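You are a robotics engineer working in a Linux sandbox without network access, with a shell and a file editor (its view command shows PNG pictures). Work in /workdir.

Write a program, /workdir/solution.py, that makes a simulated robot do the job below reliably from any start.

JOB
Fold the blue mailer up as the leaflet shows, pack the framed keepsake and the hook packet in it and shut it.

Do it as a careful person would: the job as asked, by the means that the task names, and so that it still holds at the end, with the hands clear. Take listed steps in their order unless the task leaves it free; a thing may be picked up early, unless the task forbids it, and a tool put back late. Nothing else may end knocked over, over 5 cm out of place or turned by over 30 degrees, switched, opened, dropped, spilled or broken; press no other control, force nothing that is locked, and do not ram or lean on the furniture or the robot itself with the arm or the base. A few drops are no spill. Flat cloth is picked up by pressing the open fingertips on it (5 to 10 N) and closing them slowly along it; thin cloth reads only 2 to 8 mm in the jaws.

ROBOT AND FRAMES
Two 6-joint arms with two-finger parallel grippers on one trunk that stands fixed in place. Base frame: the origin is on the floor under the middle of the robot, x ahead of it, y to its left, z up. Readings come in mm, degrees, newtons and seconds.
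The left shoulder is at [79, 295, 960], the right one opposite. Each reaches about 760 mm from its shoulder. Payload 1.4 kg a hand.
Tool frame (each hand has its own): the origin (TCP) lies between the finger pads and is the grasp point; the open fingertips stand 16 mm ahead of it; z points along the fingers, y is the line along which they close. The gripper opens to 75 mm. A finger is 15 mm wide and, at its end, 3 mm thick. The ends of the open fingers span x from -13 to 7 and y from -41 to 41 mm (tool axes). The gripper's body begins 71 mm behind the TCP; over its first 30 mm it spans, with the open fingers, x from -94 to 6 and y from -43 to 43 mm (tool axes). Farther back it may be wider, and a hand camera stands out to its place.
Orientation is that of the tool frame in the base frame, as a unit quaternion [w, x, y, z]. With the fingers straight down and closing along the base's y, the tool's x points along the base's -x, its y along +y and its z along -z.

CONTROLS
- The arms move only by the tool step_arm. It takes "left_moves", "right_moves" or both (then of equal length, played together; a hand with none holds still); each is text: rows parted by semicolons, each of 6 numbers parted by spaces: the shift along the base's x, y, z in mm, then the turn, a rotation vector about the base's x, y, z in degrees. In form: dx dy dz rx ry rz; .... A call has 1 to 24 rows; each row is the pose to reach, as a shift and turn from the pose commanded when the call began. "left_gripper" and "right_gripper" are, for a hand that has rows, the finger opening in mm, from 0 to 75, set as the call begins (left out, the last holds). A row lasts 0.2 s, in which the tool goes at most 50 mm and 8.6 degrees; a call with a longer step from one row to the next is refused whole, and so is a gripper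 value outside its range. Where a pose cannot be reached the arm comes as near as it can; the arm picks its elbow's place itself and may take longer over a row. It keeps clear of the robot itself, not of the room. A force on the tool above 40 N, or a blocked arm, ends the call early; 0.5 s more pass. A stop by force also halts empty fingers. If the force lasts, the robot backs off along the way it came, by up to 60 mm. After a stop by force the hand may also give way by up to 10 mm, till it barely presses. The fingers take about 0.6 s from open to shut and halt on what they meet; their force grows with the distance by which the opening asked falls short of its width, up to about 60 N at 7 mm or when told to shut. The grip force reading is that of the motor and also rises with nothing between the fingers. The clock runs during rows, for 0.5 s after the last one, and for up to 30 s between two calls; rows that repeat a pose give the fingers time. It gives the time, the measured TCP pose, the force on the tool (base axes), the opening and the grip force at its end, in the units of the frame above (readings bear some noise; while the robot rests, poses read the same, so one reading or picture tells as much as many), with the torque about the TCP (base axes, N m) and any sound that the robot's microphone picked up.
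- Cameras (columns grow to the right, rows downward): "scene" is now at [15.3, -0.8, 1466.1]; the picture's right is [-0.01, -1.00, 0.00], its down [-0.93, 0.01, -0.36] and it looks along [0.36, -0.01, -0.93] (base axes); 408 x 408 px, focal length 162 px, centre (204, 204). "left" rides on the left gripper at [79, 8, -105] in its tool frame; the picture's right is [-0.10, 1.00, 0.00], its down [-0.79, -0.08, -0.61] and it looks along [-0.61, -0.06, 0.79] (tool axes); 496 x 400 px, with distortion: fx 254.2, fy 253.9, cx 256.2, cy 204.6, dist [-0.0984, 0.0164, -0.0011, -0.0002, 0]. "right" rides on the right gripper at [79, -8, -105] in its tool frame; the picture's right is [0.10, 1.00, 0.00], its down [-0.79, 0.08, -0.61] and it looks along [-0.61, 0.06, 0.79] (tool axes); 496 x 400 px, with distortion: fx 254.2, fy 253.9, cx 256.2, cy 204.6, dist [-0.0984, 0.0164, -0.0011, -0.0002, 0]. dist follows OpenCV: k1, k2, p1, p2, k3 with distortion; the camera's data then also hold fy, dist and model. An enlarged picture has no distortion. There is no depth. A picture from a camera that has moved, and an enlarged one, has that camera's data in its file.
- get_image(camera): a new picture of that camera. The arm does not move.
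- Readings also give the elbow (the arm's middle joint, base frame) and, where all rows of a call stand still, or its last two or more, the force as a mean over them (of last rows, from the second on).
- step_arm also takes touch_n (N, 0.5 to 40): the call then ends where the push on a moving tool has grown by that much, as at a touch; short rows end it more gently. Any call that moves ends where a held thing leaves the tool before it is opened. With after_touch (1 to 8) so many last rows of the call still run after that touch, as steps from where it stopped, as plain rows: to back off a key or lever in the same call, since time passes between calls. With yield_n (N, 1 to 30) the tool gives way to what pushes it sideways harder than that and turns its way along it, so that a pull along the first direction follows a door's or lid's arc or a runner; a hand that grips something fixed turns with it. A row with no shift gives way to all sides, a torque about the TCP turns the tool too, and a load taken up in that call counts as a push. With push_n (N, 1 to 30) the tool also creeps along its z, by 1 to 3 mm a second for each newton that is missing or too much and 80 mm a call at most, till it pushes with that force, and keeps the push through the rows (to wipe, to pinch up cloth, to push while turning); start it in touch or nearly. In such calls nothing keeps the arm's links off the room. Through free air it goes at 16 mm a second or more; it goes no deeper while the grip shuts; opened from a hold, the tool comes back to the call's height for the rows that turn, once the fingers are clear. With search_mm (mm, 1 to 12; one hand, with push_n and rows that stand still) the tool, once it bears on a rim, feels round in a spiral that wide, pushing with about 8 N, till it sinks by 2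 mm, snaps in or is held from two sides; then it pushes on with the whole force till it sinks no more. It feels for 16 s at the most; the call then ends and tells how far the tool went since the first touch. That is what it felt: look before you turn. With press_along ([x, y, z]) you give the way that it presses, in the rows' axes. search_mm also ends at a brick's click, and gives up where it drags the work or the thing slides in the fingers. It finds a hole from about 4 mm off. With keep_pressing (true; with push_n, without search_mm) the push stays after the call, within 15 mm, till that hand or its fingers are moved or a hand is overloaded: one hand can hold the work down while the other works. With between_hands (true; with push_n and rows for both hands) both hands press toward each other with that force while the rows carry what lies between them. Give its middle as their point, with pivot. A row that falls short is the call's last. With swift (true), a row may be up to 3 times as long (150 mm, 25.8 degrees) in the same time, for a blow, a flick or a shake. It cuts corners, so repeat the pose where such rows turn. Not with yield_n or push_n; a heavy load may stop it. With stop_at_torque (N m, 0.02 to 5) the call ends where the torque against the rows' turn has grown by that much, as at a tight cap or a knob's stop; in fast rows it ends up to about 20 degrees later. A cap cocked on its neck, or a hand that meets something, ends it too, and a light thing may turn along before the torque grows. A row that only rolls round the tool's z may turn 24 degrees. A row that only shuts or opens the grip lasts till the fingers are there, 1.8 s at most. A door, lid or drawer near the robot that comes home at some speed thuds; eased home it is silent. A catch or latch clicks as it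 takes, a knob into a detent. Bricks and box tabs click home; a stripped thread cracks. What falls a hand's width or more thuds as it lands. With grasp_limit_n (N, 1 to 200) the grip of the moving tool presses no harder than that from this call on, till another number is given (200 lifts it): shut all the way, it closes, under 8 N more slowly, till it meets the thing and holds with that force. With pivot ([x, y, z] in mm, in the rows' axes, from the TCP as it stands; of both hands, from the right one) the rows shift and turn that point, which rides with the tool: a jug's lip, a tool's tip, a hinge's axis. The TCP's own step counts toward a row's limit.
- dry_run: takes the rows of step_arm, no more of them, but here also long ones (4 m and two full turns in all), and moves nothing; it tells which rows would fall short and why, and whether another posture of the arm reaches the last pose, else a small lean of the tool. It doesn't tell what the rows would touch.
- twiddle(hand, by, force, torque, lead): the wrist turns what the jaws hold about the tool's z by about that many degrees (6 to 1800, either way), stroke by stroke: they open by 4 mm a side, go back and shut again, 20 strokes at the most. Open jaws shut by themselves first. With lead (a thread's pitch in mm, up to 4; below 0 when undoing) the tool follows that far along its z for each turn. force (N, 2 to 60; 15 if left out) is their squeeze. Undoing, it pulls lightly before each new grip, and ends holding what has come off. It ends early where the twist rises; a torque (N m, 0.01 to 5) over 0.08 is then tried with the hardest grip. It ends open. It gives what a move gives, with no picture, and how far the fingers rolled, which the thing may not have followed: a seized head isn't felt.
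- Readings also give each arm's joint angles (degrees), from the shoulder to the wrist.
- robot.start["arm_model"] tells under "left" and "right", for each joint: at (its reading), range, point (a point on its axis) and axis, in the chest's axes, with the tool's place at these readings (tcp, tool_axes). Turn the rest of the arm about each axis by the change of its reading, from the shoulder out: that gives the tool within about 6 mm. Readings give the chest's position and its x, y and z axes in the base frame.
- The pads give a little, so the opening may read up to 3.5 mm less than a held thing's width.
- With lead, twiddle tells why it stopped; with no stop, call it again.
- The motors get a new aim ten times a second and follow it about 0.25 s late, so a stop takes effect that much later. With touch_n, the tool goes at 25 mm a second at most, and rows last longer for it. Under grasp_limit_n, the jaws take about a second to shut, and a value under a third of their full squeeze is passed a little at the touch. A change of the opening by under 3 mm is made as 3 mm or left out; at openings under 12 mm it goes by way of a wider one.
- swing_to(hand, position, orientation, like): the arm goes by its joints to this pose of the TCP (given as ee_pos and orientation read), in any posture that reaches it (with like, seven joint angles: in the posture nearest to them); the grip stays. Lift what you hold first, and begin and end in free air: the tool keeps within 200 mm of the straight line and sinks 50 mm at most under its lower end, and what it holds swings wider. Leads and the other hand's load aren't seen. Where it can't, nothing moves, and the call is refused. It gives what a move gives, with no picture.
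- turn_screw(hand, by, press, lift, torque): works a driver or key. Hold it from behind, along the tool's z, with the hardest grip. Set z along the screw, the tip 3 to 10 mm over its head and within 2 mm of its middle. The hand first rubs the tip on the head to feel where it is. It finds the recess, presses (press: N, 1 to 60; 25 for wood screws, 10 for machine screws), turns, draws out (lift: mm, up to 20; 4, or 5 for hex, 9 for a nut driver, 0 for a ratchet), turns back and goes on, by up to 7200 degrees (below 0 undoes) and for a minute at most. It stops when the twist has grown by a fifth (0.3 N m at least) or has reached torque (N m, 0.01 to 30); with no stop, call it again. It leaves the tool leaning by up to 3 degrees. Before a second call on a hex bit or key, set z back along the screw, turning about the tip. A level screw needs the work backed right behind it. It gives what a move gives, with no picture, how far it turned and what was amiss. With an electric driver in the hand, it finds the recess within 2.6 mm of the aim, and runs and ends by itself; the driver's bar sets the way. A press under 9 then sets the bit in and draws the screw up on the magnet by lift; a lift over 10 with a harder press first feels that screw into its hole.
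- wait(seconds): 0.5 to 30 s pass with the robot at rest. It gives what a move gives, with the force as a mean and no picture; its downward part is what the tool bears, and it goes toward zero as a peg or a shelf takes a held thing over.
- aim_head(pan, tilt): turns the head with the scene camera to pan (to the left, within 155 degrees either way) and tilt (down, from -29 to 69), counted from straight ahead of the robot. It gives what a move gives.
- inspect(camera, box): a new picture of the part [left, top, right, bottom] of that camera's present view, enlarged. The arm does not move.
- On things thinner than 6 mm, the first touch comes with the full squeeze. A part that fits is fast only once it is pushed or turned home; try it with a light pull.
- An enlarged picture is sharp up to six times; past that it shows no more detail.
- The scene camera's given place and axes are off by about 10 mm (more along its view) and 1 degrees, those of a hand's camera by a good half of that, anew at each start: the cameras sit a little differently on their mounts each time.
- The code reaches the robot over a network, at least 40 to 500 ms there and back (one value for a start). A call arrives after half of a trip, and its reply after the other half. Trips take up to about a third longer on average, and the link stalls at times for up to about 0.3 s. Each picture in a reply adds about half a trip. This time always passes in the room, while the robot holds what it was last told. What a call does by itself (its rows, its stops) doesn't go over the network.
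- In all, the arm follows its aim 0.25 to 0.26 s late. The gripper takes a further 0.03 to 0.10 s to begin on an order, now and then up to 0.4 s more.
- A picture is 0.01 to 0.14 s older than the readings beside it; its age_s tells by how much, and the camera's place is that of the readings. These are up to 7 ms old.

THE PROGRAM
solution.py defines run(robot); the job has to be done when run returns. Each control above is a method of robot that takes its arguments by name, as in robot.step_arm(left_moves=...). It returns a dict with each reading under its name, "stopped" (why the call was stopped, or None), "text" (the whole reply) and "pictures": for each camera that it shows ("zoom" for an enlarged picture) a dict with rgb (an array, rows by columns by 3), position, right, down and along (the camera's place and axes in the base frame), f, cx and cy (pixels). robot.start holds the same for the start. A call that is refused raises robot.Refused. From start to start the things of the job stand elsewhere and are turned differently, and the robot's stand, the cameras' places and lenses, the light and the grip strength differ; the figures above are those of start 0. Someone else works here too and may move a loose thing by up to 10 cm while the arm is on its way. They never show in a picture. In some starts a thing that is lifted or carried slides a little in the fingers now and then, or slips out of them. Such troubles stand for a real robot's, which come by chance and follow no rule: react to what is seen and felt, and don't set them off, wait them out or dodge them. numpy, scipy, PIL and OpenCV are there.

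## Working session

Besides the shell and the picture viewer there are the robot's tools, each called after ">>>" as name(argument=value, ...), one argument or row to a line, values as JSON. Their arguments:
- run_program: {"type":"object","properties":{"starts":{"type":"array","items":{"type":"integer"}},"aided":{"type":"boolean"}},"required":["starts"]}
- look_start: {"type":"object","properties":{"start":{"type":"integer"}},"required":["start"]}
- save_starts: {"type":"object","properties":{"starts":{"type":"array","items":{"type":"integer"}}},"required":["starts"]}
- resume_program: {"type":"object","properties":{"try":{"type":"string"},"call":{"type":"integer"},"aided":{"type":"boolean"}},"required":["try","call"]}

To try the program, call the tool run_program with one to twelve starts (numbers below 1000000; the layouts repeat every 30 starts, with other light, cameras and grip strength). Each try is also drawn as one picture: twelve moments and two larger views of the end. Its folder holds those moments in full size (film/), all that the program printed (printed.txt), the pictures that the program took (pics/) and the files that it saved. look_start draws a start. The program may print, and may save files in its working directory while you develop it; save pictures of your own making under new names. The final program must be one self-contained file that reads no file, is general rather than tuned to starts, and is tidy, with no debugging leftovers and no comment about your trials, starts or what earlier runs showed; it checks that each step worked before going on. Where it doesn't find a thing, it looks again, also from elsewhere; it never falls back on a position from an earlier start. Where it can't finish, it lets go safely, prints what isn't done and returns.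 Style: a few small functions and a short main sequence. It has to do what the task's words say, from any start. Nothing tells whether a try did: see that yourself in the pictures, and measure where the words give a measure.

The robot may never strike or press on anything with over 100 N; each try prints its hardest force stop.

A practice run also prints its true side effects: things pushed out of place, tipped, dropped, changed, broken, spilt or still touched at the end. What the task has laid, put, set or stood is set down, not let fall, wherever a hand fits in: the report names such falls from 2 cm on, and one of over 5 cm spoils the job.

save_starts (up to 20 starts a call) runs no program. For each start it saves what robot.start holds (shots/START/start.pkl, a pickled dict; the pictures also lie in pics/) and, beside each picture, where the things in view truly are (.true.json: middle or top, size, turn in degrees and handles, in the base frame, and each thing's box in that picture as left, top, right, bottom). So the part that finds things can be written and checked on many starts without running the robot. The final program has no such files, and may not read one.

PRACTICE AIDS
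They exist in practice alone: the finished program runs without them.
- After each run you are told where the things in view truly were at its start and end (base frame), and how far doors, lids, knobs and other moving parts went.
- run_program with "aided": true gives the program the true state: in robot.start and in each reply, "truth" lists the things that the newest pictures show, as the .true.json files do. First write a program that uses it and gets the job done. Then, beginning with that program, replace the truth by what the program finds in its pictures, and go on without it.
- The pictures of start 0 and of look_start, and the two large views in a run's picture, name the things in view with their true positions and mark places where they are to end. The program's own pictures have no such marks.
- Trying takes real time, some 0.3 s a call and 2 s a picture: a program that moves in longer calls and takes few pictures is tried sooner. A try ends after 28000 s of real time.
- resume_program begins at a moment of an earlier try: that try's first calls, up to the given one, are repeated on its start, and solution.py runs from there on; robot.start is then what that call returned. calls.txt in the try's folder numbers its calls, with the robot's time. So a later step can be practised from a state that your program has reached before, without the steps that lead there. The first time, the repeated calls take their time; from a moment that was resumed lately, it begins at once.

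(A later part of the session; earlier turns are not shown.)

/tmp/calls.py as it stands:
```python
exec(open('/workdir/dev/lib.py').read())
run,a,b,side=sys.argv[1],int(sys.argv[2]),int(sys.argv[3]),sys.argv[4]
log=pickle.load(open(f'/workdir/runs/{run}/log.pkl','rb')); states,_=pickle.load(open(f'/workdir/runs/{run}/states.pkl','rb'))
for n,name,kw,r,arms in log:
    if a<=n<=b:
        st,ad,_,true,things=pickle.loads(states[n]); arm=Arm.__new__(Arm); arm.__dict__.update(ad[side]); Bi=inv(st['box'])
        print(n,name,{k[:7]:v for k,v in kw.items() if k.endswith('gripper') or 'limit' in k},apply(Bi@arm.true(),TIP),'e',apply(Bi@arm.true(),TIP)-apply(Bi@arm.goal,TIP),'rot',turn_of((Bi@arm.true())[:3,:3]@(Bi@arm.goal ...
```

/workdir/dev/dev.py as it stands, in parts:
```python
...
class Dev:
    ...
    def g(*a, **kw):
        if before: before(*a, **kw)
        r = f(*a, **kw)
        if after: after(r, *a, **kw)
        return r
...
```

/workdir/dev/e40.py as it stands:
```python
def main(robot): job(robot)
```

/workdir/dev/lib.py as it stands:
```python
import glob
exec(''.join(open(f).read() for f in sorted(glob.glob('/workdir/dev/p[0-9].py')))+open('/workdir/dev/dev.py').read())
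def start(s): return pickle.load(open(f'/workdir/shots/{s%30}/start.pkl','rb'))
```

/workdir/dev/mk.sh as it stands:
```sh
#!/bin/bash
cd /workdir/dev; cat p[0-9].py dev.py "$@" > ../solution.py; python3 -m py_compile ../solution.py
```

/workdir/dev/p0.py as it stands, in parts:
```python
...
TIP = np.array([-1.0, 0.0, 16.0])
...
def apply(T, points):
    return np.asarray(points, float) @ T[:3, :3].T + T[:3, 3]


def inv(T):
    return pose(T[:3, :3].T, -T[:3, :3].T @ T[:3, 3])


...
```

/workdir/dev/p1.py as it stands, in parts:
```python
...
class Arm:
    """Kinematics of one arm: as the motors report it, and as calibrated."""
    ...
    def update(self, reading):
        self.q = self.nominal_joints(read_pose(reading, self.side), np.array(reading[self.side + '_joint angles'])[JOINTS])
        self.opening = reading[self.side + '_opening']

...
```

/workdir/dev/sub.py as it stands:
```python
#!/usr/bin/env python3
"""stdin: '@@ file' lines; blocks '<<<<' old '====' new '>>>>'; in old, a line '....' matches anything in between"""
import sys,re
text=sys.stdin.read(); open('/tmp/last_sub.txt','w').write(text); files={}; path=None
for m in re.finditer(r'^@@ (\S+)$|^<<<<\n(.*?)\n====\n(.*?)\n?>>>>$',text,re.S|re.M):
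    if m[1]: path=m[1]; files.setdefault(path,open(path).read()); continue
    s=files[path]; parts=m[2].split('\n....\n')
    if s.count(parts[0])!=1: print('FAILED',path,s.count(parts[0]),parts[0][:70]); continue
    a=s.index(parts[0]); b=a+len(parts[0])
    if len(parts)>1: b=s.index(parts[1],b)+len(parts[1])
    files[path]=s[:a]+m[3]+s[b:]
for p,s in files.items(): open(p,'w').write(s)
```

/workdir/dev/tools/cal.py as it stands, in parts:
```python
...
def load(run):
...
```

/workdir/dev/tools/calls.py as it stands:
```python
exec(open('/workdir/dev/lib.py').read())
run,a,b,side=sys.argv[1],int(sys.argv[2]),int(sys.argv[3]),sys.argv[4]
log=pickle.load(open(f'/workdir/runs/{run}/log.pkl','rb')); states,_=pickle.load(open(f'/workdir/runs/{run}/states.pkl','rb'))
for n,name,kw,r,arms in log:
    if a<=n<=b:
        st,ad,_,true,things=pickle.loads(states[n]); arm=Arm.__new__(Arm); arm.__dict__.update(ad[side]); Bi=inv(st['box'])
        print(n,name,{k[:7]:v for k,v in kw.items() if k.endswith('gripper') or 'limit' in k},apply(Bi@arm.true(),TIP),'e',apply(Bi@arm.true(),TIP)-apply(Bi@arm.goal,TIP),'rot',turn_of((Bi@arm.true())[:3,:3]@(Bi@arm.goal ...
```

```bash
cd /workdir/dev; for s in right left; do python3 tools/calls.py 091_start329 214 236 $s F rfe rbe B; echo; done; for s in left right; do python3 tools/calls.py 091_start355 274 290 $s B lbe; echo; done;  for s in left right; do python3 tools/calls.py 091_start342 336 350 $s ro ri; echo; done
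```

```text
214 step_arm {} [  22.9 -105.3   20.6] e [-11.6 -39.6   4.3] rot [11.   3.9  2. ] F [-3. -3.  2.] p [ 1.  1. -0.] o0 B=81 F=82 rbe=88 rfe=-8
215 step_arm {} [ 36.7 -62.2  15.5] e [ 2.2  3.6 -0.8] rot [ 1.9 -0.1  0.8] F [-4. -4.  2.] p [ 1.  1. -0.] o0 B=78 F=82 rbe=154 rfe=-8
216 wait {} [ 36.8 -62.2  15.4] e [ 2.3  3.6 -0.8] rot [ 1.9 -0.1  0.8] F [-4. -4.  4.] p [ 1.  1. -0.] o0 B=78 F=82 rbe=154 rfe=-8
217 step_arm {} [  31.4 -171.2  105.1] e [-1.3  3.8 -5.4] rot [0.8 0.5 0.9] F [ 1.  2. -5.] p [0. 0. 0.] o0 B=78 F=82 rbe=91 rfe=-8
218 step_arm {} [  -7.4 -234.1  166.7] e [ 2.6  5.9 -3.3] rot [ 1.8 -0.1  0.5] F [-0.  1. -3.] p [0. 0. 0.] o0 B=78 F=82 rbe=91 rfe=-8
219 step_arm {'right_g': 0} [ -98.4 -206.3   81.9] e [-2.6  0.2 -7. ] rot [-1.1  1.2 -0.7] F [4. 2. 0.] p [0. 0. 0.] o0 B=78 F=82 rbe=91 rfe=-8
220 step_arm {} [ -93.1 -144.8    6.2] e [-1.1 -7.3 -3.3] rot [-2.5  0.5 -1.8] F [ -8. -10.  15.] p [0. 0. 0.] o0 B=78 F=82 rbe=91 rfe=-8
221 step_arm {} [ -65.7 -126.2   19.7] e [-30.2 -60.4   1.8] rot [-6.   4.4 -0.8] F [-12. -16.  14.] p [-1.  1. -0.] o0 B=78 F=93 rbe=91 rfe=35
222 step_arm {} [ -73.8 -123.7   25.6] e [-38.2 -57.9   7.7] rot [-9.4 15.2 -4.6] F [ 0. -1.  1.] p [-1.  1. -0.] o0 B=78 F=93 rbe=91 rfe=34
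223 swing_to {} [ -73.9 -124.1   25.8] e [-38.4 -58.3   7.9] rot [-9.4 15.3 -4.6] F [ 0. -2.  2.] p [-1.  1. -0.] o0 B=78 F=93 rbe=91 rfe=34
224 swing_to {} [ -73.6 -124.6   25.7] e [ 0.3 -0.5 -0.1] rot [ 0.   0.  -0.1] F [ 0. -0.  2.] p [0. 0. 0.] o0 B=78 F=93 rbe=91 rfe=34
225 step_arm {} [ -74.4 -124.8   26. ] e [-0.5 -0.7  0.2] rot [-0.1  0.2 -0.2] F [-1. -1.  0.] p [0. 0. 0.] o0 B=78 F=93 rbe=91 rfe=31
226 wait {} [ -74.4 -124.8   26. ] e [-0.5 -0.7  0.2] rot [-0.1  0.2 -0.2] F [ 0. -1.  1.] p [0. 0. 0.] o0 B=78 F=93 rbe=91 rfe=31
227 step_arm {} [ -45.7 -124.1   23.3] e [-10.9  50.9 -89.1] rot [-0.8 17.  -0.8] F [-5. -2.  3.] p [0. 0. 0.] o0 B=78 F=93 rbe=91 rfe=22
228 swing_to {} [ -49.8 -125.    22.4] e [-15.1  50.  -90. ] rot [-1.1 18.2 -0.8] F [-5. -2.  2.] p [0. 0. 0.] o0 B=78 F=92 rbe=91 rfe=19
229 swing_to {} [ -49.8 -124.8   22.7] e [0.1 0.2 0.3] rot [ 0.  -0.1  0.2] F [ 0. -0.  0.] p [0. 0. 0.] o0 B=78 F=92 rbe=91 rfe=19
230 step_arm {} [ -49.8 -124.8   22.7] e [0.1 0.2 0.3] rot [ 0.  -0.1  0.2] F [0. 0. 0.] p [0. 0. 0.] o0 B=78 F=91 rbe=91 rfe=19
231 step_arm {} [ -49.8 -124.8   22.7] e [0.1 0.2 0.3] rot [ 0.  -0.1  0.2] F [1. 1. 1.] p [0. 0. 0.] o0 B=78 F=91 rbe=91 rfe=20
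232 step_arm {} [ -49.8 -124.8   22.7] e [0.1 0.2 0.3] rot [ 0.  -0.1  0.2] F [0. 1. 1.] p [0. 0. 0.] o0 B=78 F=91 rbe=91 rfe=19
233 step_arm {} [ -49.8 -124.8   22.7] e [0.1 0.2 0.3] rot [ 0.  -0.1  0.2] F [-0. -0.  1.] p [0. 0. 0.] o0 B=78 F=90 rbe=91 rfe=19
234 step_arm {} [-124.3 -589.   170.9] e [ 0.7 -1.5 -0.7] rot [-0.1 -0.2  0. ] F [ 1. -0. -3.] p [0. 0. 0.] o0 B=78 F=90 rbe=91 rfe=19
235 inspect {} [-124.3 -589.   170.9] e [ 0.7 -1.5 -0.7] rot [-0.1 -0.2  0. ] F [0] p [0. 0. 0.] o0 B=78 F=90 rbe=91 rfe=19
236 step_arm {} [-192.3 -578.8  171.4] e [-0.7 -1.2 -0.2] rot [-0.  -0.  -0.3] F [ 1. -1. -3.] p [0. 0. 0.] o0 B=78 F=86 rbe=91 rfe=19

214 step_arm {} [-16.9  46.9   1.8] e [-8.   6.7 -3.6] rot [1.5 1.8 0.2] F [-5.  3. 30.] p [  0.   0. -25.] o0 B=81 F=82 rbe=88 rfe=-8
215 step_arm {} [-16.8  46.9   1.8] e [-7.9  6.7 -3.6] rot [1.5 1.8 0.2] F [-5.  4. 32.] p [  0.   0. -25.] o0 B=78 F=82 rbe=154 rfe=-8
216 wait {} [-16.8  46.8   1.8] e [-8.   6.6 -3.6] rot [1.5 1.8 0.2] F [-4.  2. 31.] p [  0.   0. -25.] o0 B=78 F=82 rbe=154 rfe=-8
217 step_arm {} [-16.7  46.8   1.8] e [-7.9  6.6 -3.6] rot [1.5 1.8 0.2] F [-5.  4. 31.] p [  0.   0. -25.] o0 B=78 F=82 rbe=91 rfe=-8
218 step_arm {} [-16.7  46.8   1.8] e [-7.9  6.6 -3.6] rot [1.5 1.8 0.2] F [-3.  4. 30.] p [  0.   0. -25.] o0 B=78 F=82 rbe=91 rfe=-8
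219 step_arm {'right_g': 0} [-16.7  46.8   1.8] e [-7.9  6.6 -3.6] rot [1.5 1.8 0.2] F [-5.  3. 30.] p [  0.   0. -25.] o0 B=78 F=82 rbe=91 rfe=-8
220 step_arm {} [-16.5  46.8   1.6] e [-7.7  6.6 -3.8] rot [1.5 1.8 0.2] F [-5.  3. 31.] p [  0.   0. -25.] o0 B=78 F=82 rbe=91 rfe=-8
221 step_arm {} [-16.6  47.    1.5] e [-7.7  6.8 -3.9] rot [1.6 1.8 0.3] F [-4.  3. 31.] p [  0.   0. -25.] o0 B=78 F=93 rbe=91 rfe=35
222 step_arm {} [-9.9 44.3  6.9] e [-1.   4.1  1.5] rot [1.  0.5 0.5] F [0. 1. 6.] p [  0.   0. -25.] o0 B=78 F=93 rbe=91 rfe=34
223 swing_to {} [-9.5 43.8  7.3] e [-0.6  3.5  1.8] rot [0.9 0.4 0.5] F [-1.  1.  2.] p [  0.   0. -25.] o0 B=78 F=93 rbe=91 rfe=34
224 swing_to {} [-9.5 43.8  7.4] e [-0.6  3.5  1.9] rot [0.9 0.4 0.5] F [-1.  0.  2.] p [  0.   0. -25.] o0 B=78 F=93 rbe=91 rfe=34
225 step_arm {} [-14.5  47.7   2.3] e [-5.6  7.5 -3.1] rot [1.9 1.4 0.5] F [-5.  4. 32.] p [  0.   0. -25.] o0 B=78 F=93 rbe=91 rfe=31
226 wait {} [-14.9  47.8   2. ] e [-6.   7.6 -3.4] rot [1.9 1.5 0.5] F [-5.  5. 31.] p [  0.   0. -25.] o0 B=78 F=93 rbe=91 rfe=31
227 step_arm {} [-5.4 44.8  7.8] e [3.5 4.6 2.4] rot [ 1.3 -0.4  1.2] F [ 0. -1.  1.] p [  0.   0. -25.] o0 B=78 F=93 rbe=91 rfe=22
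228 swing_to {} [-5.1 44.6  8.1] e [3.8 4.4 2.7] rot [ 1.2 -0.5  1.2] F [ 0. -0.  0.] p [  0.   0. -25.] o0 B=78 F=92 rbe=91 rfe=19
229 swing_to {} [-5.1 44.6  8.1] e [3.8 4.4 2.7] rot [ 1.2 -0.5  1.2] F [ 0. -0.  0.] p [  0.   0. -25.] o0 B=78 F=92 rbe=91 rfe=19
230 step_arm {} [-10.7  48.3   2.4] e [-1.8  8.1 -3. ] rot [2.2 0.4 1. ] F [-5.  4. 30.] p [  0.   0. -25.] o0 B=78 F=91 rbe=91 rfe=19
231 step_arm {} [-6.5 42.1  8.2] e [2.4 1.9 2.7] rot [ 0.5 -1.1  0.1] F [ 3. -0. -2.] p [0. 0. 0.] o0 B=78 F=91 rbe=91 rfe=20
232 step_arm {} [ -8.7  39.3 124.8] e [ 0.2 -0.9 -0.6] rot [-0.3  0.   0.1] F [ 1.  0. -3.] p [0. 0. 0.] o0 B=78 F=91 rbe=91 rfe=19
233 step_arm {} [-10.1 239.7 170.1] e [-0.1 -0.3  0.1] rot [0.2 0.2 0. ] F [-6. -4. -2.] p [0. 0. 0.] o0 B=78 F=90 rbe=91 rfe=19
234 step_arm {} [-127.2  415.9  176.9] e [-1.1 -1.   0.7] rot [-0.4  0.2  0.1] F [5. 3. 2.] p [0. 0. 0.] o0 B=78 F=90 rbe=91 rfe=19
235 inspect {} [-127.2  415.9  176.9] e [-1.1 -1.   0.7] rot [-0.4  0.2  0.1] F [0] p [0. 0. 0.] o0 B=78 F=90 rbe=91 rfe=19
236 step_arm {} [-13.  244.7 169.5] e [-3.   4.7 -0.5] rot [ 1.3  0.4 -0.2] F [-6. -3. -1.] p [0. 0. 0.] o0 B=78 F=86 rbe=91 rfe=19

274 wait {} [-113.9  283.   172.1] e [0.2 0.5 1.3] rot [ 0.3 -0.1 -0.2] F [4. 3. 2.] p [0. 0. 0.] o0 lbe=-7 B=74
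275 step_arm {} [-113.9  283.   172.1] e [0.2 0.5 1.3] rot [ 0.3 -0.1 -0.2] F [4. 3. 1.] p [0. 0. 0.] o0 lbe=-7 B=74
276 step_arm {} [-113.9  283.   172.1] e [0.2 0.5 1.3] rot [ 0.3 -0.1 -0.2] F [5. 3. 2.] p [0. 0. 0.] o0 lbe=-7 B=74
277 step_arm {} [-113.9  283.   172.1] e [0.2 0.5 1.3] rot [ 0.3 -0.1 -0.2] F [6. 3. 1.] p [0. 0. 0.] o0 lbe=-7 B=74
278 inspect {} [-113.9  283.   172.1] e [0.2 0.5 1.3] rot [ 0.3 -0.1 -0.2] F [0] p [0. 0. 0.] o0 lbe=-7 B=74
279 step_arm {} [-113.9  283.   172.1] e [0.2 0.5 1.3] rot [ 0.3 -0.1 -0.2] F [4. 3. 2.] p [0. 0. 0.] o0 lbe=-7 B=74
280 step_arm {} [-113.9  283.   172.1] e [0.2 0.5 1.3] rot [ 0.3 -0.1 -0.2] F [5. 3. 1.] p [0. 0. 0.] o0 lbe=-7 B=74
281 step_arm {} [-12.7 246.2 169.1] e [-2.7  6.2 -0.9] rot [1.1 0.9 0.4] F [-6. -4. -2.] p [0. 0. 0.] o0 lbe=-7 B=74
282 step_arm {'left_gr': 0} [105.5 213.1  79.2] e [ 9.1  6.6 -5.5] rot [ 4.8 -6.9  4.2] F [-13.  -8.  -1.] p [0. 0. 0.] o0 lbe=-7 B=74
283 step_arm {} [ 95.3 162.2   6.8] e [ 2.6 24.6  1.1] rot [-0.4  0.2  0.8] F [-6. -4.  1.] p [0. 0. 0.] o0 lbe=-7 B=74
284 swing_to {} [ 95.2 162.    6.7] e [-0.1 -0.2 -0.1] rot [ 0.1 -0.  -0. ] F [-1. -0. -1.] p [0. 0. 0.] o0 lbe=-7 B=74
285 swing_to {} [ 95.  161.8   6.8] e [-0.3 -0.4  0. ] rot [ 0.   0.1 -0.2] F [ 2.  1. -1.] p [0. 0. 0.] o0 lbe=-7 B=74
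286 step_arm {} [ 95.  161.8   6.8] e [-0.3 -0.4  0. ] rot [ 0.   0.1 -0.2] F [ 1.  0. -0.] p [0. 0. 0.] o0 lbe=-7 B=74
287 step_arm {} [ 34.5 116.4  40.5] e [-3.2 50.6 19.5] rot [-11.6   3.8  -3.7] F [ 2.  4. -4.] p [ 1. -1. -0.] o0 lbe=76 B=77
288 step_arm {} [36.8 65.  22.1] e [-0.9 -0.7  1.1] rot [-0.3  0.2  0.2] F [-0.  3.  5.] p [ 1. -1. -0.] o0 lbe=140 B=75
289 wait {} [36.9 65.2 22. ] e [-0.8 -0.6  1.1] rot [-0.3  0.2  0.3] F [-1.  2.  4.] p [ 1. -1. -0.] o0 lbe=140 B=75
290 step_arm {} [ 38.1 174.1 115. ] e [-0.6 -0.8 -0.4] rot [ 0.   0.2 -0.1] F [ 1. -2. -4.] p [0. 0. 0.] o0 lbe=83 B=75

274 wait {} [-10.7 -41.7  13.7] e [-1.8 -1.4 -3.7] rot [-0.3 -0.  -0. ] F [-3. -4.  2.] p [0. 0. 0.] o0 lbe=-7 B=74
275 step_arm {} [ -9.5 -42.3  14.9] e [-0.6 -2.  -2.5] rot [-0.3  0.2 -0.2] F [-5. -7.  2.] p [0. 0. 0.] o0 lbe=-7 B=74
276 step_arm {} [ -6.6 -37.5  23.6] e [2.3 2.7 6.2] rot [ 0.6 -0.   0.1] F [-1. -2. -3.] p [0. 0. 0.] o0 lbe=-7 B=74
277 step_arm {} [ -9.8 -40.1  11.7] e [-0.9  0.1 -5.7] rot [-0.5  0.4  0.3] F [-0.  0. -0.] p [0. 0. 0.] o0 lbe=-7 B=74
278 inspect {} [ -9.8 -40.1  11.7] e [-0.9  0.1 -5.7] rot [-0.5  0.4  0.3] F [0] p [0. 0. 0.] o0 lbe=-7 B=74
279 step_arm {} [-12.  -43.1   5.1] e [-3.1 -2.9 -0.3] rot [-1.   0.6  0.1] F [-2. -5. 10.] p [ 0.  0. -4.] o0 lbe=-7 B=74
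280 step_arm {} [-15.5 -49.   -1.9] e [-6.6 -8.7 -7.4] rot [-1.3  1.2  0.2] F [ 0.  1. 24.] p [  0.   0. -25.] o0 lbe=-7 B=74
281 step_arm {} [-15.5 -49.   -2. ] e [-6.6 -8.7 -7.5] rot [-1.3  1.2  0.2] F [ 1.  3. 24.] p [  0.   0. -25.] o0 lbe=-7 B=74
282 step_arm {'left_gr': 0} [-15.5 -49.   -1.9] e [-6.6 -8.7 -7.4] rot [-1.3  1.2  0.1] F [ 1.  2. 24.] p [  0.   0. -25.] o0 lbe=-7 B=74
283 step_arm {} [-11.3 -43.8   6.6] e [-2.4 -3.5  1.2] rot [-0.1  0.2 -0.1] F [-1. -2.  4.] p [  0.   0. -25.] o0 lbe=-7 B=74
284 swing_to {} [-11.  -43.4   7.1] e [-2.1 -3.2  1.7] rot [ 0.   0.2 -0. ] F [-1. -2.  4.] p [  0.   0. -25.] o0 lbe=-7 B=74
285 swing_to {} [-10.7 -43.3   7.4] e [-1.8 -3.1  2. ] rot [ 0.1  0.1 -0.2] F [-1. -1.  2.] p [  0.   0. -25.] o0 lbe=-7 B=74
286 step_arm {} [-15.3 -49.   -1.9] e [-6.4 -8.8 -7.3] rot [-1.4  1.3 -0. ] F [-0. -0. 22.] p [  0.   0. -25.] o0 lbe=-7 B=74
287 step_arm {} [-15.5 -49.   -1.9] e [-6.6 -8.8 -7.3] rot [-1.4  1.4 -0.1] F [-0. -1. 24.] p [  0.   0. -25.] o0 lbe=76 B=77
288 step_arm {} [-15.5 -49.   -1.9] e [-6.6 -8.8 -7.3] rot [-1.4  1.4 -0.1] F [-1. -0. 23.] p [  0.   0. -25.] o0 lbe=140 B=75
289 wait {} [-15.5 -49.   -1.9] e [-6.6 -8.8 -7.3] rot [-1.4  1.4 -0.1] F [-1. -1. 24.] p [  0.   0. -25.] o0 lbe=140 B=75
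290 step_arm {} [-15.5 -49.   -1.9] e [-6.6 -8.8 -7.3] rot [-1.4  1.4 -0.1] F [ 0. -1. 23.] p [  0.   0. -25.] o0 lbe=83 B=75

336 step_arm {'right_g': np.float64(40.48299860865095)} [-23.6  44.2  -3.6] e [-14.7   3.9  -9. ] rot [1.  4.  0.5] F [-2. -0. 27.] p [  0.   0. -25.] o0 ro=90 ri=27
337 step_arm {'right_g': 26} [-15.1  41.5   6.3] e [-6.2  1.3  0.9] rot [0.3 2.2 0.4] F [-1.  2.  8.] p [  0.   0. -25.] o0 ro=90 ri=55
338 swing_to {} [-14.2  41.3   7.6] e [-5.3  1.   2.2] rot [0.1 2.  0.4] F [-0.  0.  4.] p [  0.   0. -25.] o0 ro=90 ri=55
339 swing_to {} [-14.2  41.4   7.7] e [-5.3  1.1  2.3] rot [0.1 2.  0.4] F [-0.  0.  3.] p [  0.   0. -25.] o0 ro=90 ri=55
340 step_arm {} [-23.8  43.8  -3.4] e [-14.9   3.6  -8.8] rot [0.9 4.  0.4] F [-1.  1. 28.] p [  0.   0. -25.] o0 ro=90 ri=55
341 step_arm {'right_g': 26} [-23.9  43.8  -3.5] e [-15.    3.6  -8.9] rot [0.9 4.  0.4] F [-2. -0. 27.] p [  0.   0. -25.] o0 ro=90 ri=55
342 step_arm {'grasp_l': 45, 'right_g': 0} [-23.8  43.9  -3.5] e [-14.9   3.7  -8.9] rot [0.9 4.  0.5] F [-1.  1. 28.] p [  0.   0. -25.] o0 ro=89 ri=81
343 step_arm {'grasp_l': 200, 'right_g': 30} [-23.8  43.9  -3.5] e [-14.9   3.7  -8.9] rot [0.8 4.  0.6] F [-1.  0. 28.] p [  0.   0. -25.] o0 ro=89 ri=70
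344 step_arm {} [-23.8  43.9  -3.5] e [-14.9   3.7  -8.9] rot [0.8 4.  0.6] F [-1. -1. 28.] p [  0.   0. -25.] o0 ro=88 ri=70
345 step_arm {'grasp_l': 45, 'right_g': 0} [-14.5  41.1   6.7] e [-5.6  0.8  1.2] rot [0.3 2.4 0.6] F [2. 0. 6.] p [  0.   0. -25.] o0 ro=90 ri=110
346 swing_to {} [-14.1  41.2   7.6] e [-5.2  1.   2.2] rot [0.3 2.2 0.7] F [ 1. -0.  3.] p [  0.   0. -25.] o0 ro=90 ri=110
347 swing_to {} [-14.   41.3   7.7] e [-5.1  1.1  2.3] rot [0.3 2.2 0.7] F [0. 1. 2.] p [  0.   0. -25.] o0 ro=90 ri=110
348 step_arm {} [-23.8  43.7  -3.5] e [-14.9   3.5  -8.9] rot [0.8 4.  0.7] F [-1. -0. 27.] p [  0.   0. -25.] o0 ro=90 ri=110
349 step_arm {'grasp_l': 200, 'right_g': 14} [-23.7  43.8  -3.6] e [-14.8   3.6  -9. ] rot [0.8 4.  0.7] F [-1. -0. 27.] p [  0.   0. -25.] o0 ro=89 ri=109
350 step_arm {'grasp_l': 12, 'right_g': 0} [-23.7  43.8  -3.6] e [-14.8   3.6  -9. ] rot [0.8 4.  0.7] F [-1.  0. 29.] p [  0.   0. -25.] o0 ro=90 ri=109

336 step_arm {'right_g': np.float64(40.48299860865095)} [  0.7 -84.   43.1] e [ 6.7  0.8 13.9] rot [ 0.5 -1.4 -0.2] F [-4. -6.  5.] p [0. 0. 0.] o41 ro=90 ri=27
337 step_arm {'right_g': 26} [  1.3 -92.5  31.8] e [ 7.3 -0.5  9.8] rot [ 0.1 -1.8 -0.2] F [-0.  1. -0.] p [ 0.  0. -3.] o26 ro=90 ri=55
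338 swing_to {} [  1.3 -92.5  31.9] e [ 7.3 -0.5  9.9] rot [ 0.1 -1.8 -0.2] F [-1.  0.  1.] p [ 0.  0. -3.] o26 ro=90 ri=55
339 swing_to {} [  1.4 -92.6  31.8] e [ 7.4 -0.6  9.8] rot [ 0.1 -1.8 -0.2] F [-0. -0.  1.] p [ 0.  0. -3.] o26 ro=90 ri=55
340 step_arm {} [  1.5 -92.5  31.8] e [ 7.5 -0.5  9.8] rot [ 0.1 -2.  -0.2] F [ 0. -1.  0.] p [ 0.  0. -3.] o26 ro=90 ri=55
341 step_arm {'right_g': 26} [  1.  -92.5  31.3] e [ 7.  -0.5  9.3] rot [ 0.2 -1.8 -0.2] F [2. 3. 3.] p [ 0.  0. -3.] o26 ro=90 ri=55
342 step_arm {'grasp_l': 45, 'right_g': 0} [  0.7 -95.7  32.6] e [6.7 4.3 7.6] rot [ 1.6 -1.1 -0.6] F [3. 2. 1.] p [0. 0. 0.] o17 ro=89 ri=81
343 step_arm {'grasp_l': 200, 'right_g': 30} [-11.4 -93.2   5.6] e [ -5.4  -3.2 -10.4] rot [-0.6  1.1 -0.2] F [-2. -3.  5.] p [ 0.  0. -6.] o30 ro=89 ri=70
344 step_arm {} [ -7.7 -91.2  13.5] e [-1.7 -1.2 -2.5] rot [-0.5  0.2 -0. ] F [ 0.  1. -5.] p [0. 0. 1.] o30 ro=88 ri=70
345 step_arm {'grasp_l': 45, 'right_g': 0} [  -8.3 -100.    13.7] e [-2.3 -0.  -4.3] rot [-0.4  0.9 -0.1] F [-6. -5.  1.] p [0. 0. 4.] o9 ro=90 ri=110
346 swing_to {} [  -8.4 -100.1   13.6] e [-2.4 -0.1 -4.4] rot [-0.5  0.8 -0.1] F [-3. -5.  1.] p [0. 0. 4.] o9 ro=90 ri=110
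347 swing_to {} [  -8.1 -100.4   13.6] e [ 0.3 -0.3  0. ] rot [0. 0. 0.] F [ 0. -1. -0.] p [0. 0. 0.] o9 ro=90 ri=110
348 step_arm {} [  -8.  -100.4   13.6] e [ 0.4 -0.3  0. ] rot [ 0.   0.1 -0.1] F [ 1.  2. -1.] p [0. 0. 0.] o9 ro=90 ri=110
349 step_arm {'grasp_l': 200, 'right_g': 14} [  -7.4 -102.7   22.8] e [-1.4 -2.7 -2.2] rot [-0.2  0.3  0.1] F [ 2.  4. -3.] p [0. 0. 0.] o14 ro=89 ri=109
350 step_arm {'grasp_l': 12, 'right_g': 0} [  -8.1 -100.4   23.3] e [-2.1 -0.4 -1.7] rot [0.  0.3 0.1] F [-2. -4.  0.] p [0. 0. 0.] o9 ro=90 ri=109
```

```bash
cd /workdir/dev; cat > tools/earz.py <<'E'
exec(open('/workdir/dev/lib.py').read())
import glob
for run in sorted(glob.glob('/workdir/runs/'+sys.argv[1])):
    log=pickle.load(open(f'{run}/log.pkl','rb')); states,_=pickle.load(open(f'{run}/states.pkl','rb'))
    byn={n:(name,kw,r) for n,name,kw,r,arms in log}
    out=[]
    for n,name,kw,r,arms in log:
        if name=='wait' and kw.get('seconds')==8:
            m=n
            while not (byn[m][0]=='step_arm' and any(k.endswith('gripper') for k in byn[m][1])): m-=1
            side=[k for k in byn[m][1] if k.endswith('gripper')][0].split('_')[0]
            m+=1
            st,ad,_,true,things=pickle.loads(states[m]); arm=Arm.__new__(Arm); arm.__dict__.update(ad[side]); Bi=inv(st['box'])
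            p=apply(Bi@arm.true(),TIP); g=apply(Bi@arm.goal,TIP)
            out.append('%s%s z%.0f g%.0f F%.0f'%(side[0],'b' if p[0]>0 else 'f',p[2],g[2],byn[m][2][side+'_ft_force'][2]))
    print(run[-3:],' | '.join(out))
E
python3 tools/earz.py '091*'
```

```text
325 rb z10 g11 F3 | rf z7 g8 F3 | rf z18 g16 F3 | lb z4 g5 F-2 | lf z7 g8 F3
326 rb z12 g11 F3 | rf z11 g10 F3 | lb z4 g6 F-3 | lf z8 g9 F5
327 rb z11 g11 F2 | rf z11 g10 F3 | lb z6 g5 F-2 | lf z9 g9 F3
328 rb z12 g11 F4 | rf z11 g11 F3 | lb z4 g6 F-3 | lf z7 g9 F3
329 rb z6 g12 F2 | rf z6 g9 F15 | rf z17 g16 F2 | lb z7 g7 F-4 | lf z9 g9 F4
330 rb z12 g11 F4 | rf z12 g11 F2 | lb z5 g6 F-3 | lf z7 g8 F2
332 rb z13 g11 F3 | rf z13 g11 F4 | lb z4 g5 F-2 | lf z9 g9 F4
338 rb z12 g11 F4 | rf z11 g10 F3 | lb z5 g6 F3 | lf z9 g9 F3
342 rb z11 g9 F2 | rf z12 g10 F2 | lb z12 g5 F6 | lf z7 g8 F3
343 rb z12 g11 F3 | rf z11 g10 F4 | lb z4 g5 F-3 | lf z7 g8 F4
350 rb z12 g11 F3 | rf z11 g10 F3 | lb z5 g5 F-4 | lf z8 g8 F2
355 rb z11 g11 F4 | rf z12 g10 F3 | lb z7 g6 F1 | lf z7 g8 F3
```

```bash
cd /workdir/dev; mkdir -p bak/D; cp p[0-9].py bak/D; ./sub.py <<'E'
@@ p7.py
<<<<
        yaw, roll, pitch = (np.interp(angle, [0, 45, 90, 140], column) for column in zip(*postures))
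====
        place[2] = max(place[2], 13)   # off the table, even where the wall leans outward
        yaw, roll, pitch = (np.interp(angle, [0, 45, 90, 140], column) for column in zip(*postures))
>>>>
E
./mk.sh e40.py; grep -n "place\[2\]" ../solution.py
```

```text
1133:        place[2] = max(place[2], 13)   # off the table, even where the wall leans outward
```

>>> run_program(
  starts=[329,355,325,331,344,357],
  aided=true,
)

```text
start 329: the program ran to its end; ended at 1620 s after 587 calls; force stops 0; side effects: none; picture: runs/092_start329/film.png
truly, at the start (base frame, mm): blue mailer middle [438.0, 134.0, 741.0], turned -64.0 degrees; framed keepsake middle [507.0, -260.0, 754.0], turned -33.0 degrees; blue mailer inside top [442.0, 136.0, 743.0], turned -64.0 degrees; hook packet middle [444.0, -343.0, 754.0], turned -42.0 degrees; blue mailer left inner wall middle [350.0, 315.0, 741.0], turned to 0.0 degrees (shut 90.0, open 0.0); blue mailer left wall top middle [364.0, 285.0, 741.0], turned to 0.0 degrees (shut 90.0, open 0.0); blue mailer left back ear middle [464.0, 288.0, 741.0], turned to 0.0 degrees (shut 90.0, open 0.0); blue mailer left outer wall middle [379.0, 254.0, 741.0], turned to 0.0 degrees (shut 90.0, open 0.0); blue mailer left lid wing middle [553.0, 317.0, 741.0], turned to 0.0 degrees (shut 90.0, open 0.0); blue mailer left front ear middle [301.0, 208.0, 741.0], turned to -0.0 degrees (shut 90.0, open 0.0); goods board middle [480.0, -296.0, 743.0], turned -37.0 degrees; blue mailer back wall middle [521.0, 174.0, 741.0], turned to -0.0 degrees (shut 90.0, open 0.0); blue mailer lid middle [602.0, 214.0, 741.0], turned to -0.0 degrees (shut 90.0, open 0.0)
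truly, at the end (base frame, mm): goods board middle [480.0, -296.0, 743.0], turned -37.0 degrees; blue mailer left wall top middle [409.0, 168.0, 802.0], turned to 92.1 degrees (shut 90.0, open 0.0); blue mailer left outer wall middle [409.0, 172.0, 772.0], turned to 89.6 degrees (shut 90.0, open 0.0); blue mailer left inner wall middle [409.0, 164.0, 772.0], turned to 87.3 degrees (shut 90.0, open 0.0); blue mailer left lid wing middle [409.0, 158.0, 778.0], turned to 95.5 degrees (shut 90.0, open 0.0)
truly, parts that move: blue mailer left inner wall turns from 90 (shut) to 0 (open) degrees: 0 at the start, 0 to 107.9 on the way, 87.3 at the end; blue mailer left wall top turns from 90 (shut) to 0 (open) degrees: 0 at the start, 0 to 99.3 on the way, 92.1 at the end; blue mailer left back ear turns from 90 (shut) to 0 (open) degrees: 0 at the start, -19.3 to 149.2 on the way, 89.5 at the end; blue mailer left outer wall turns from 90 (shut) to 0 (open) degrees: 0 at the start, 0 to 90.4 on the way, 89.6 at the end; blue mailer left lid wing turns from 90 (shut) to 0 (open) degrees: 0 at the start, 0 to 159.8 on the way, 95.5 at the end; blue mailer left front ear turns from 90 (shut) to 0 (open) degrees: -0 at the start, -27.9 to 148 on the way, 89.5 at the end; blue mailer back wall turns from 90 (shut) to 0 (open) degrees: -0 at the start, -0.2 to 144.4 on the way, 90.7 at the end; blue mailer lid turns from 90 (shut) to 0 (open) degrees: -0 at the start, -14.9 to 91.5 on the way, 91.5 at the end

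start 355: the program ran to its end; ended at 1505 s after 660 calls; force stops 0; side effects: none; picture: runs/092_start355/film.png
truly, at the start (base frame, mm): blue mailer middle [447.0, 157.0, 741.0], turned -83.0 degrees; framed keepsake middle [424.0, -161.0, 754.0], turned 90.0 degrees; blue mailer inside top [451.0, 157.0, 743.0], turned -83.0 degrees; hook packet middle [529.0, -169.0, 754.0], turned 81.0 degrees; blue mailer front wall middle [356.0, 146.0, 741.0], turned to 0.0 degrees (shut 90.0, open 0.0); blue mailer left front ear middle [341.0, 272.0, 741.0], turned to -0.0 degrees (shut 90.0, open 0.0); blue mailer left outer wall middle [430.0, 290.0, 741.0], turned to 0.0 degrees (shut 90.0, open 0.0); blue mailer left wall top middle [426.0, 323.0, 741.0], turned to 0.0 degrees (shut 90.0, open 0.0); blue mailer left inner wall middle [422.0, 356.0, 741.0], turned to 0.0 degrees (shut 90.0, open 0.0); blue mailer right front ear middle [372.0, 19.0, 741.0], turned to -0.0 degrees (shut 90.0, open 0.0); blue mailer back wall middle [538.0, 168.0, 741.0], turned to -0.0 degrees (shut 90.0, open 0.0); blue mailer left back ear middle [521.0, 294.0, 741.0], turned to 0.0 degrees (shut 90.0, open 0.0); blue mailer right outer wall middle [463.0, 24.0, 741.0], turned to 0.0 degrees (shut 90.0, open 0.0); blue mailer right wall top middle [467.0, -10.0, 741.0], turned to 0.0 degrees (shut 90.0, open 0.0); blue mailer right back ear middle [552.0, 41.0, 741.0], turned to 0.0 degrees (shut 90.0, open 0.0); blue mailer right inner wall middle [471.0, -43.0, 741.0], turned to 0.0 degrees (shut 90.0, open 0.0)
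truly, at the end (base frame, mm): blue mailer left wall top middle [409.0, 173.0, 802.0], turned to 91.0 degrees (shut 90.0, open 0.0); blue mailer left outer wall middle [410.0, 176.0, 772.0], turned to 89.5 degrees (shut 90.0, open 0.0); blue mailer left inner wall middle [409.0, 169.0, 772.0], turned to 88.4 degrees (shut 90.0, open 0.0); blue mailer left lid wing middle [410.0, 163.0, 778.0], turned to 92.6 degrees (shut 90.0, open 0.0); goods board middle [469.0, -165.0, 743.0], turned 86.0 degrees; blue mailer front wall middle [348.0, 72.0, 772.0], turned to 89.4 degrees (shut 90.0, open 0.0); blue mailer tuck flap middle [351.0, 72.0, 771.0], turned to 88.1 degrees (shut 90.0, open 0.0)
truly, parts that move: blue mailer front wall turns from 90 (shut) to 0 (open) degrees: 0 at the start, 0 to 144.5 on the way, 89.4 at the end; blue mailer left front ear turns from 90 (shut) to 0 (open) degrees: -0 at the start, -22.6 to 147.5 on the way, 89.5 at the end; blue mailer left outer wall turns from 90 (shut) to 0 (open) degrees: 0 at the start, 0 to 90.4 on the way, 89.5 at the end; blue mailer left wall top turns from 90 (shut) to 0 (open) degrees: 0 at the start, 0 to 99.5 on the way, 91 at the end; blue mailer left inner wall turns from 90 (shut) to 0 (open) degrees: 0 at the start, 0 to 105.9 on the way, 88.4 at the end; blue mailer right front ear turns from 90 (shut) to 0 (open) degrees: -0 at the start, -22.6 to 141.5 on the way, 89.5 at the end; blue mailer back wall turns from 90 (shut) to 0 (open) degrees: -0 at the start, -0.5 to 144.1 on the way, 90.7 at the end; blue mailer left back ear turns from 90 (shut) to 0 (open) degrees: 0 at the start, -7.5 to 139.8 on the way, 89.5 at the end

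start 325: the program ran to its end; ended at 1583 s after 702 calls; force stops 0; side effects: none; picture: runs/092_start325/film.png
truly, at the start (base frame, mm): blue mailer middle [447.0, 157.0, 741.0], turned -83.0 degrees; framed keepsake middle [424.0, -161.0, 754.0], turned 90.0 degrees; blue mailer inside top [451.0, 157.0, 743.0], turned -83.0 degrees; hook packet middle [529.0, -169.0, 754.0], turned 81.0 degrees; blue mailer front wall middle [356.0, 146.0, 741.0], turned to 0.0 degrees (shut 90.0, open 0.0); blue mailer left front ear middle [341.0, 272.0, 741.0], turned to -0.0 degrees (shut 90.0, open 0.0); blue mailer right front ear middle [372.0, 19.0, 741.0], turned to -0.0 degrees (shut 90.0, open 0.0); blue mailer left outer wall middle [430.0, 290.0, 741.0], turned to 0.0 degrees (shut 90.0, open 0.0); blue mailer right outer wall middle [463.0, 24.0, 741.0], turned to 0.0 degrees (shut 90.0, open 0.0); blue mailer left wall top middle [426.0, 323.0, 741.0], turned to 0.0 degrees (shut 90.0, open 0.0); blue mailer right wall top middle [467.0, -10.0, 741.0], turned to 0.0 degrees (shut 90.0, open 0.0); blue mailer back wall middle [538.0, 168.0, 741.0], turned to -0.0 degrees (shut 90.0, open 0.0); blue mailer left inner wall middle [422.0, 356.0, 741.0], turned to 0.0 degrees (shut 90.0, open 0.0); blue mailer right inner wall middle [471.0, -43.0, 741.0], turned to 0.0 degrees (shut 90.0, open 0.0); blue mailer left back ear middle [521.0, 294.0, 741.0], turned to 0.0 degrees (shut 90.0, open 0.0); blue mailer right back ear middle [552.0, 41.0, 741.0], turned to 0.0 degrees (shut 90.0, open 0.0)
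truly, at the end (base frame, mm): blue mailer middle [412.0, 79.0, 741.0], turned -90.0 degrees; blue mailer left wall top middle [412.0, 180.0, 802.0], turned to 91.2 degrees (shut 90.0, open 0.0); blue mailer left outer wall middle [412.0, 183.0, 772.0], turned to 89.6 degrees (shut 90.0, open 0.0); blue mailer left inner wall middle [412.0, 176.0, 772.0], turned to 88.1 degrees (shut 90.0, open 0.0); blue mailer left lid wing middle [413.0, 170.0, 778.0], turned to 93.3 degrees (shut 90.0, open 0.0); goods board middle [469.0, -165.0, 743.0], turned 86.0 degrees; blue mailer front wall middle [350.0, 80.0, 772.0], turned to 89.4 degrees (shut 90.0, open 0.0); blue mailer tuck flap middle [353.0, 80.0, 771.0], turned to 88.1 degrees (shut 90.0, open 0.0); blue mailer lid middle [413.0, 79.0, 800.0], turned to 91.4 degrees (shut 90.0, open 0.0)
truly, parts that move: blue mailer front wall turns from 90 (shut) to 0 (open) degrees: 0 at the start, 0 to 142.9 on the way, 89.4 at the end; blue mailer left front ear turns from 90 (shut) to 0 (open) degrees: -0 at the start, -18.2 to 149.7 on the way, 89.5 at the end; blue mailer right front ear turns from 90 (shut) to 0 (open) degrees: -0 at the start, -18.2 to 142.1 on the way, 89.5 at the end; blue mailer left outer wall turns from 90 (shut) to 0 (open) degrees: 0 at the start, 0 to 90.4 on the way, 89.6 at the end; blue mailer right outer wall turns from 90 (shut) to 0 (open) degrees: 0 at the start, 0 to 90.4 on the way, 89.5 at the end; blue mailer left wall top turns from 90 (shut) to 0 (open) degrees: 0 at the start, 0 to 99.5 on the way, 91.2 at the end; blue mailer right wall top turns from 90 (shut) to 0 (open) degrees: 0 at the start, 0 to 97 on the way, 91.2 at the end; blue mailer back wall turns from 90 (shut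) to 0 (open) degrees: -0 at the start, -0.1 to 143.6 on the way, 90.7 at the end

start 331: the program ran to its end; ended at 1334 s after 585 calls; force stops 0; side effects: none; picture: runs/092_start331/film.png
truly, at the start (base frame, mm): blue mailer middle [388.0, 97.0, 741.0], turned -56.0 degrees; framed keepsake middle [455.0, -242.0, 754.0], turned 16.0 degrees; blue mailer inside top [391.0, 99.0, 743.0], turned -56.0 degrees; hook packet middle [477.0, -344.0, 754.0], turned 7.0 degrees; blue mailer left lid wing middle [477.0, 294.0, 741.0], turned to 0.0 degrees (shut 90.0, open 0.0); blue mailer left inner wall middle [276.0, 265.0, 741.0], turned to 0.0 degrees (shut 90.0, open 0.0); blue mailer left back ear middle [393.0, 253.0, 741.0], turned to 0.0 degrees (shut 90.0, open 0.0); blue mailer left wall top middle [295.0, 237.0, 741.0], turned to 0.0 degrees (shut 90.0, open 0.0); blue mailer left outer wall middle [314.0, 209.0, 741.0], turned to 0.0 degrees (shut 90.0, open 0.0); goods board middle [464.0, -286.0, 743.0], turned 12.0 degrees; blue mailer lid middle [540.0, 198.0, 741.0], turned to -0.0 degrees (shut 90.0, open 0.0); blue mailer left front ear middle [242.0, 153.0, 741.0], turned to -0.0 degrees (shut 90.0, open 0.0); blue mailer back wall middle [465.0, 148.0, 741.0], turned to -0.0 degrees (shut 90.0, open 0.0); blue mailer tuck flap middle [612.0, 246.0, 741.0], turned to -0.0 degrees (shut 90.0, open 0.0)
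truly, at the end (base frame, mm): blue mailer middle [399.0, 62.0, 741.0], turned -88.0 degrees; goods board middle [464.0, -286.0, 743.0], turned 12.0 degrees; blue mailer left wall top middle [395.0, 162.0, 803.0], turned to 89.7 degrees (shut 90.0, open 0.0); blue mailer left outer wall middle [395.0, 166.0, 772.0], turned to 89.5 degrees (shut 90.0, open 0.0); blue mailer left inner wall middle [395.0, 159.0, 773.0], turned to 89.6 degrees (shut 90.0, open 0.0); blue mailer left lid wing middle [396.0, 155.0, 778.0], turned to 89.0 degrees (shut 90.0, open 0.0)
truly, parts that move: blue mailer left lid wing turns from 90 (shut) to 0 (open) degrees: 0 at the start, 0 to 157.3 on the way, 89 at the end; blue mailer left inner wall turns from 90 (shut) to 0 (open) degrees: 0 at the start, 0 to 109.2 on the way, 89.6 at the end; blue mailer left back ear turns from 90 (shut) to 0 (open) degrees: 0 at the start, -18.7 to 147.1 on the way, 89.5 at the end; blue mailer left wall top turns from 90 (shut) to 0 (open) degrees: 0 at the start, 0 to 99.7 on the way, 89.7 at the end; blue mailer left outer wall turns from 90 (shut) to 0 (open) degrees: 0 at the start, 0 to 90.4 on the way, 89.5 at the end; blue mailer lid turns from 90 (shut) to 0 (open) degrees: -0 at the start, -14.3 to 91.5 on the way, 91.5 at the end; blue mailer left front ear turns from 90 (shut) to 0 (open) degrees: -0 at the start, -25.9 to 146.5 on the way, 89.5 at the end; blue mailer back wall turns from 90 (shut) to 0 (open) degrees: -0 at the start, -0.1 to 144.2 on the way, 90.7 at the end

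start 344: the program ran to its end; ended at 1707 s after 659 calls; force stops 1, the hardest at 40 N; side effects: none; picture: runs/092_start344/film.png
truly, at the start (base frame, mm): blue mailer middle [459.0, 122.0, 741.0], turned -127.0 degrees; framed keepsake middle [475.0, -233.0, 754.0], turned 18.0 degrees; blue mailer inside top [462.0, 120.0, 743.0], turned -127.0 degrees; hook packet middle [500.0, -335.0, 754.0], turned 9.0 degrees; blue mailer left front ear middle [463.0, 278.0, 741.0], turned to -0.0 degrees (shut 90.0, open 0.0); blue mailer front wall middle [385.0, 177.0, 741.0], turned to 0.0 degrees (shut 90.0, open 0.0); goods board middle [485.0, -276.0, 743.0], turned 14.0 degrees; blue mailer left outer wall middle [540.0, 229.0, 741.0], turned to 0.0 degrees (shut 90.0, open 0.0); blue mailer left wall top middle [560.0, 256.0, 741.0], turned to 0.0 degrees (shut 90.0, open 0.0); blue mailer left inner wall middle [580.0, 282.0, 741.0], turned to 0.0 degrees (shut 90.0, open 0.0)
truly, at the end (base frame, mm): goods board middle [485.0, -276.0, 743.0], turned 14.0 degrees; blue mailer left wall top middle [404.0, 165.0, 802.0], turned to 91.8 degrees (shut 90.0, open 0.0); blue mailer left outer wall middle [404.0, 168.0, 772.0], turned to 89.6 degrees (shut 90.0, open 0.0); blue mailer left inner wall middle [404.0, 161.0, 772.0], turned to 87.5 degrees (shut 90.0, open 0.0); blue mailer left lid wing middle [405.0, 156.0, 778.0], turned to 91.3 degrees (shut 90.0, open 0.0)
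truly, parts that move: blue mailer left front ear turns from 90 (shut) to 0 (open) degrees: -0 at the start, -27.9 to 145.7 on the way, 89.5 at the end; blue mailer front wall turns from 90 (shut) to 0 (open) degrees: 0 at the start, 0 to 146.8 on the way, 89.4 at the end; blue mailer left outer wall turns from 90 (shut) to 0 (open) degrees: 0 at the start, 0 to 90.4 on the way, 89.6 at the end; blue mailer left wall top turns from 90 (shut) to 0 (open) degrees: 0 at the start, 0 to 99.4 on the way, 91.8 at the end; blue mailer left inner wall turns from 90 (shut) to 0 (open) degrees: 0 at the start, 0 to 108.3 on the way, 87.5 at the end; blue mailer left back ear turns from 90 (shut) to 0 (open) degrees: 0 at the start, -19.5 to 149.9 on the way, 89.5 at the end; blue mailer right front ear turns from 90 (shut) to 0 (open) degrees: -0 at the start, -27.9 to 143.9 on the way, 89.5 at the end; blue mailer back wall turns from 90 (shut) to 0 (open) degrees: -0 at the start, -0.1 to 144.5 on the way, 90.7 at the end

start 357: the program ran to its end; ended at 1646 s after 606 calls; force stops 0; side effects: none; picture: runs/092_start357/film.png
truly, at the start (base frame, mm): blue mailer middle [363.0, 113.0, 741.0], turned -93.0 degrees; framed keepsake middle [374.0, -257.0, 754.0], turned -57.0 degrees; blue mailer inside top [367.0, 113.0, 743.0], turned -93.0 degrees; hook packet middle [282.0, -308.0, 754.0], turned -66.0 degrees; blue mailer front wall middle [272.0, 118.0, 741.0], turned to 0.0 degrees (shut 90.0, open 0.0); blue mailer right front ear middle [266.0, -9.0, 741.0], turned to -0.0 degrees (shut 90.0, open 0.0); blue mailer right outer wall middle [357.0, -20.0, 741.0], turned to 0.0 degrees (shut 90.0, open 0.0); blue mailer right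 wall top middle [355.0, -54.0, 741.0], turned to 0.0 degrees (shut 90.0, open 0.0); blue mailer right inner wall middle [353.0, -88.0, 741.0], turned to 0.0 degrees (shut 90.0, open 0.0); blue mailer left front ear middle [279.0, 245.0, 741.0], turned to -0.0 degrees (shut 90.0, open 0.0); blue mailer back wall middle [455.0, 109.0, 741.0], turned to -0.0 degrees (shut 90.0, open 0.0); blue mailer right back ear middle [447.0, -18.0, 741.0], turned to 0.0 degrees (shut 90.0, open 0.0); goods board middle [335.0, -279.0, 743.0], turned -61.0 degrees; blue mailer left outer wall middle [370.0, 247.0, 741.0], turned to 0.0 degrees (shut 90.0, open 0.0); blue mailer left wall top middle [372.0, 281.0, 741.0], turned to 0.0 degrees (shut 90.0, open 0.0); blue mailer left back ear middle [460.0, 236.0, 741.0], turned to 0.0 degrees (shut 90.0, open 0.0)
truly, at the end (base frame, mm): goods board middle [335.0, -279.0, 743.0], turned -61.0 degrees; blue mailer left wall top middle [408.0, 163.0, 802.0], turned to 92.0 degrees (shut 90.0, open 0.0); blue mailer left outer wall middle [408.0, 166.0, 772.0], turned to 89.6 degrees (shut 90.0, open 0.0); blue mailer left inner wall middle [408.0, 159.0, 772.0], turned to 87.3 degrees (shut 90.0, open 0.0); blue mailer left lid wing middle [408.0, 155.0, 778.0], turned to 89.0 degrees (shut 90.0, open 0.0)
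truly, parts that move: blue mailer front wall turns from 90 (shut) to 0 (open) degrees: 0 at the start, 0 to 144.4 on the way, 89.6 at the end; blue mailer right front ear turns from 90 (shut) to 0 (open) degrees: -0 at the start, -22.3 to 140.9 on the way, 89.5 at the end; blue mailer right outer wall turns from 90 (shut) to 0 (open) degrees: 0 at the start, 0 to 90.5 on the way, 89.5 at the end; blue mailer right wall top turns from 90 (shut) to 0 (open) degrees: 0 at the start, 0 to 98.4 on the way, 89.3 at the end; blue mailer right inner wall turns from 90 (shut) to 0 (open) degrees: 0 at the start, 0 to 109.9 on the way, 90.1 at the end; blue mailer left front ear turns from 90 (shut) to 0 (open) degrees: -0 at the start, -22.3 to 143.9 on the way, 89.5 at the end; blue mailer back wall turns from 90 (shut) to 0 (open) degrees: -0 at the start, -0.1 to 144.1 on the way, 90.7 at the end; blue mailer right back ear turns from 90 (shut) to 0 (open) degrees: 0 at the start, -17.3 to 151.8 on the way, 89.5 at the end
```

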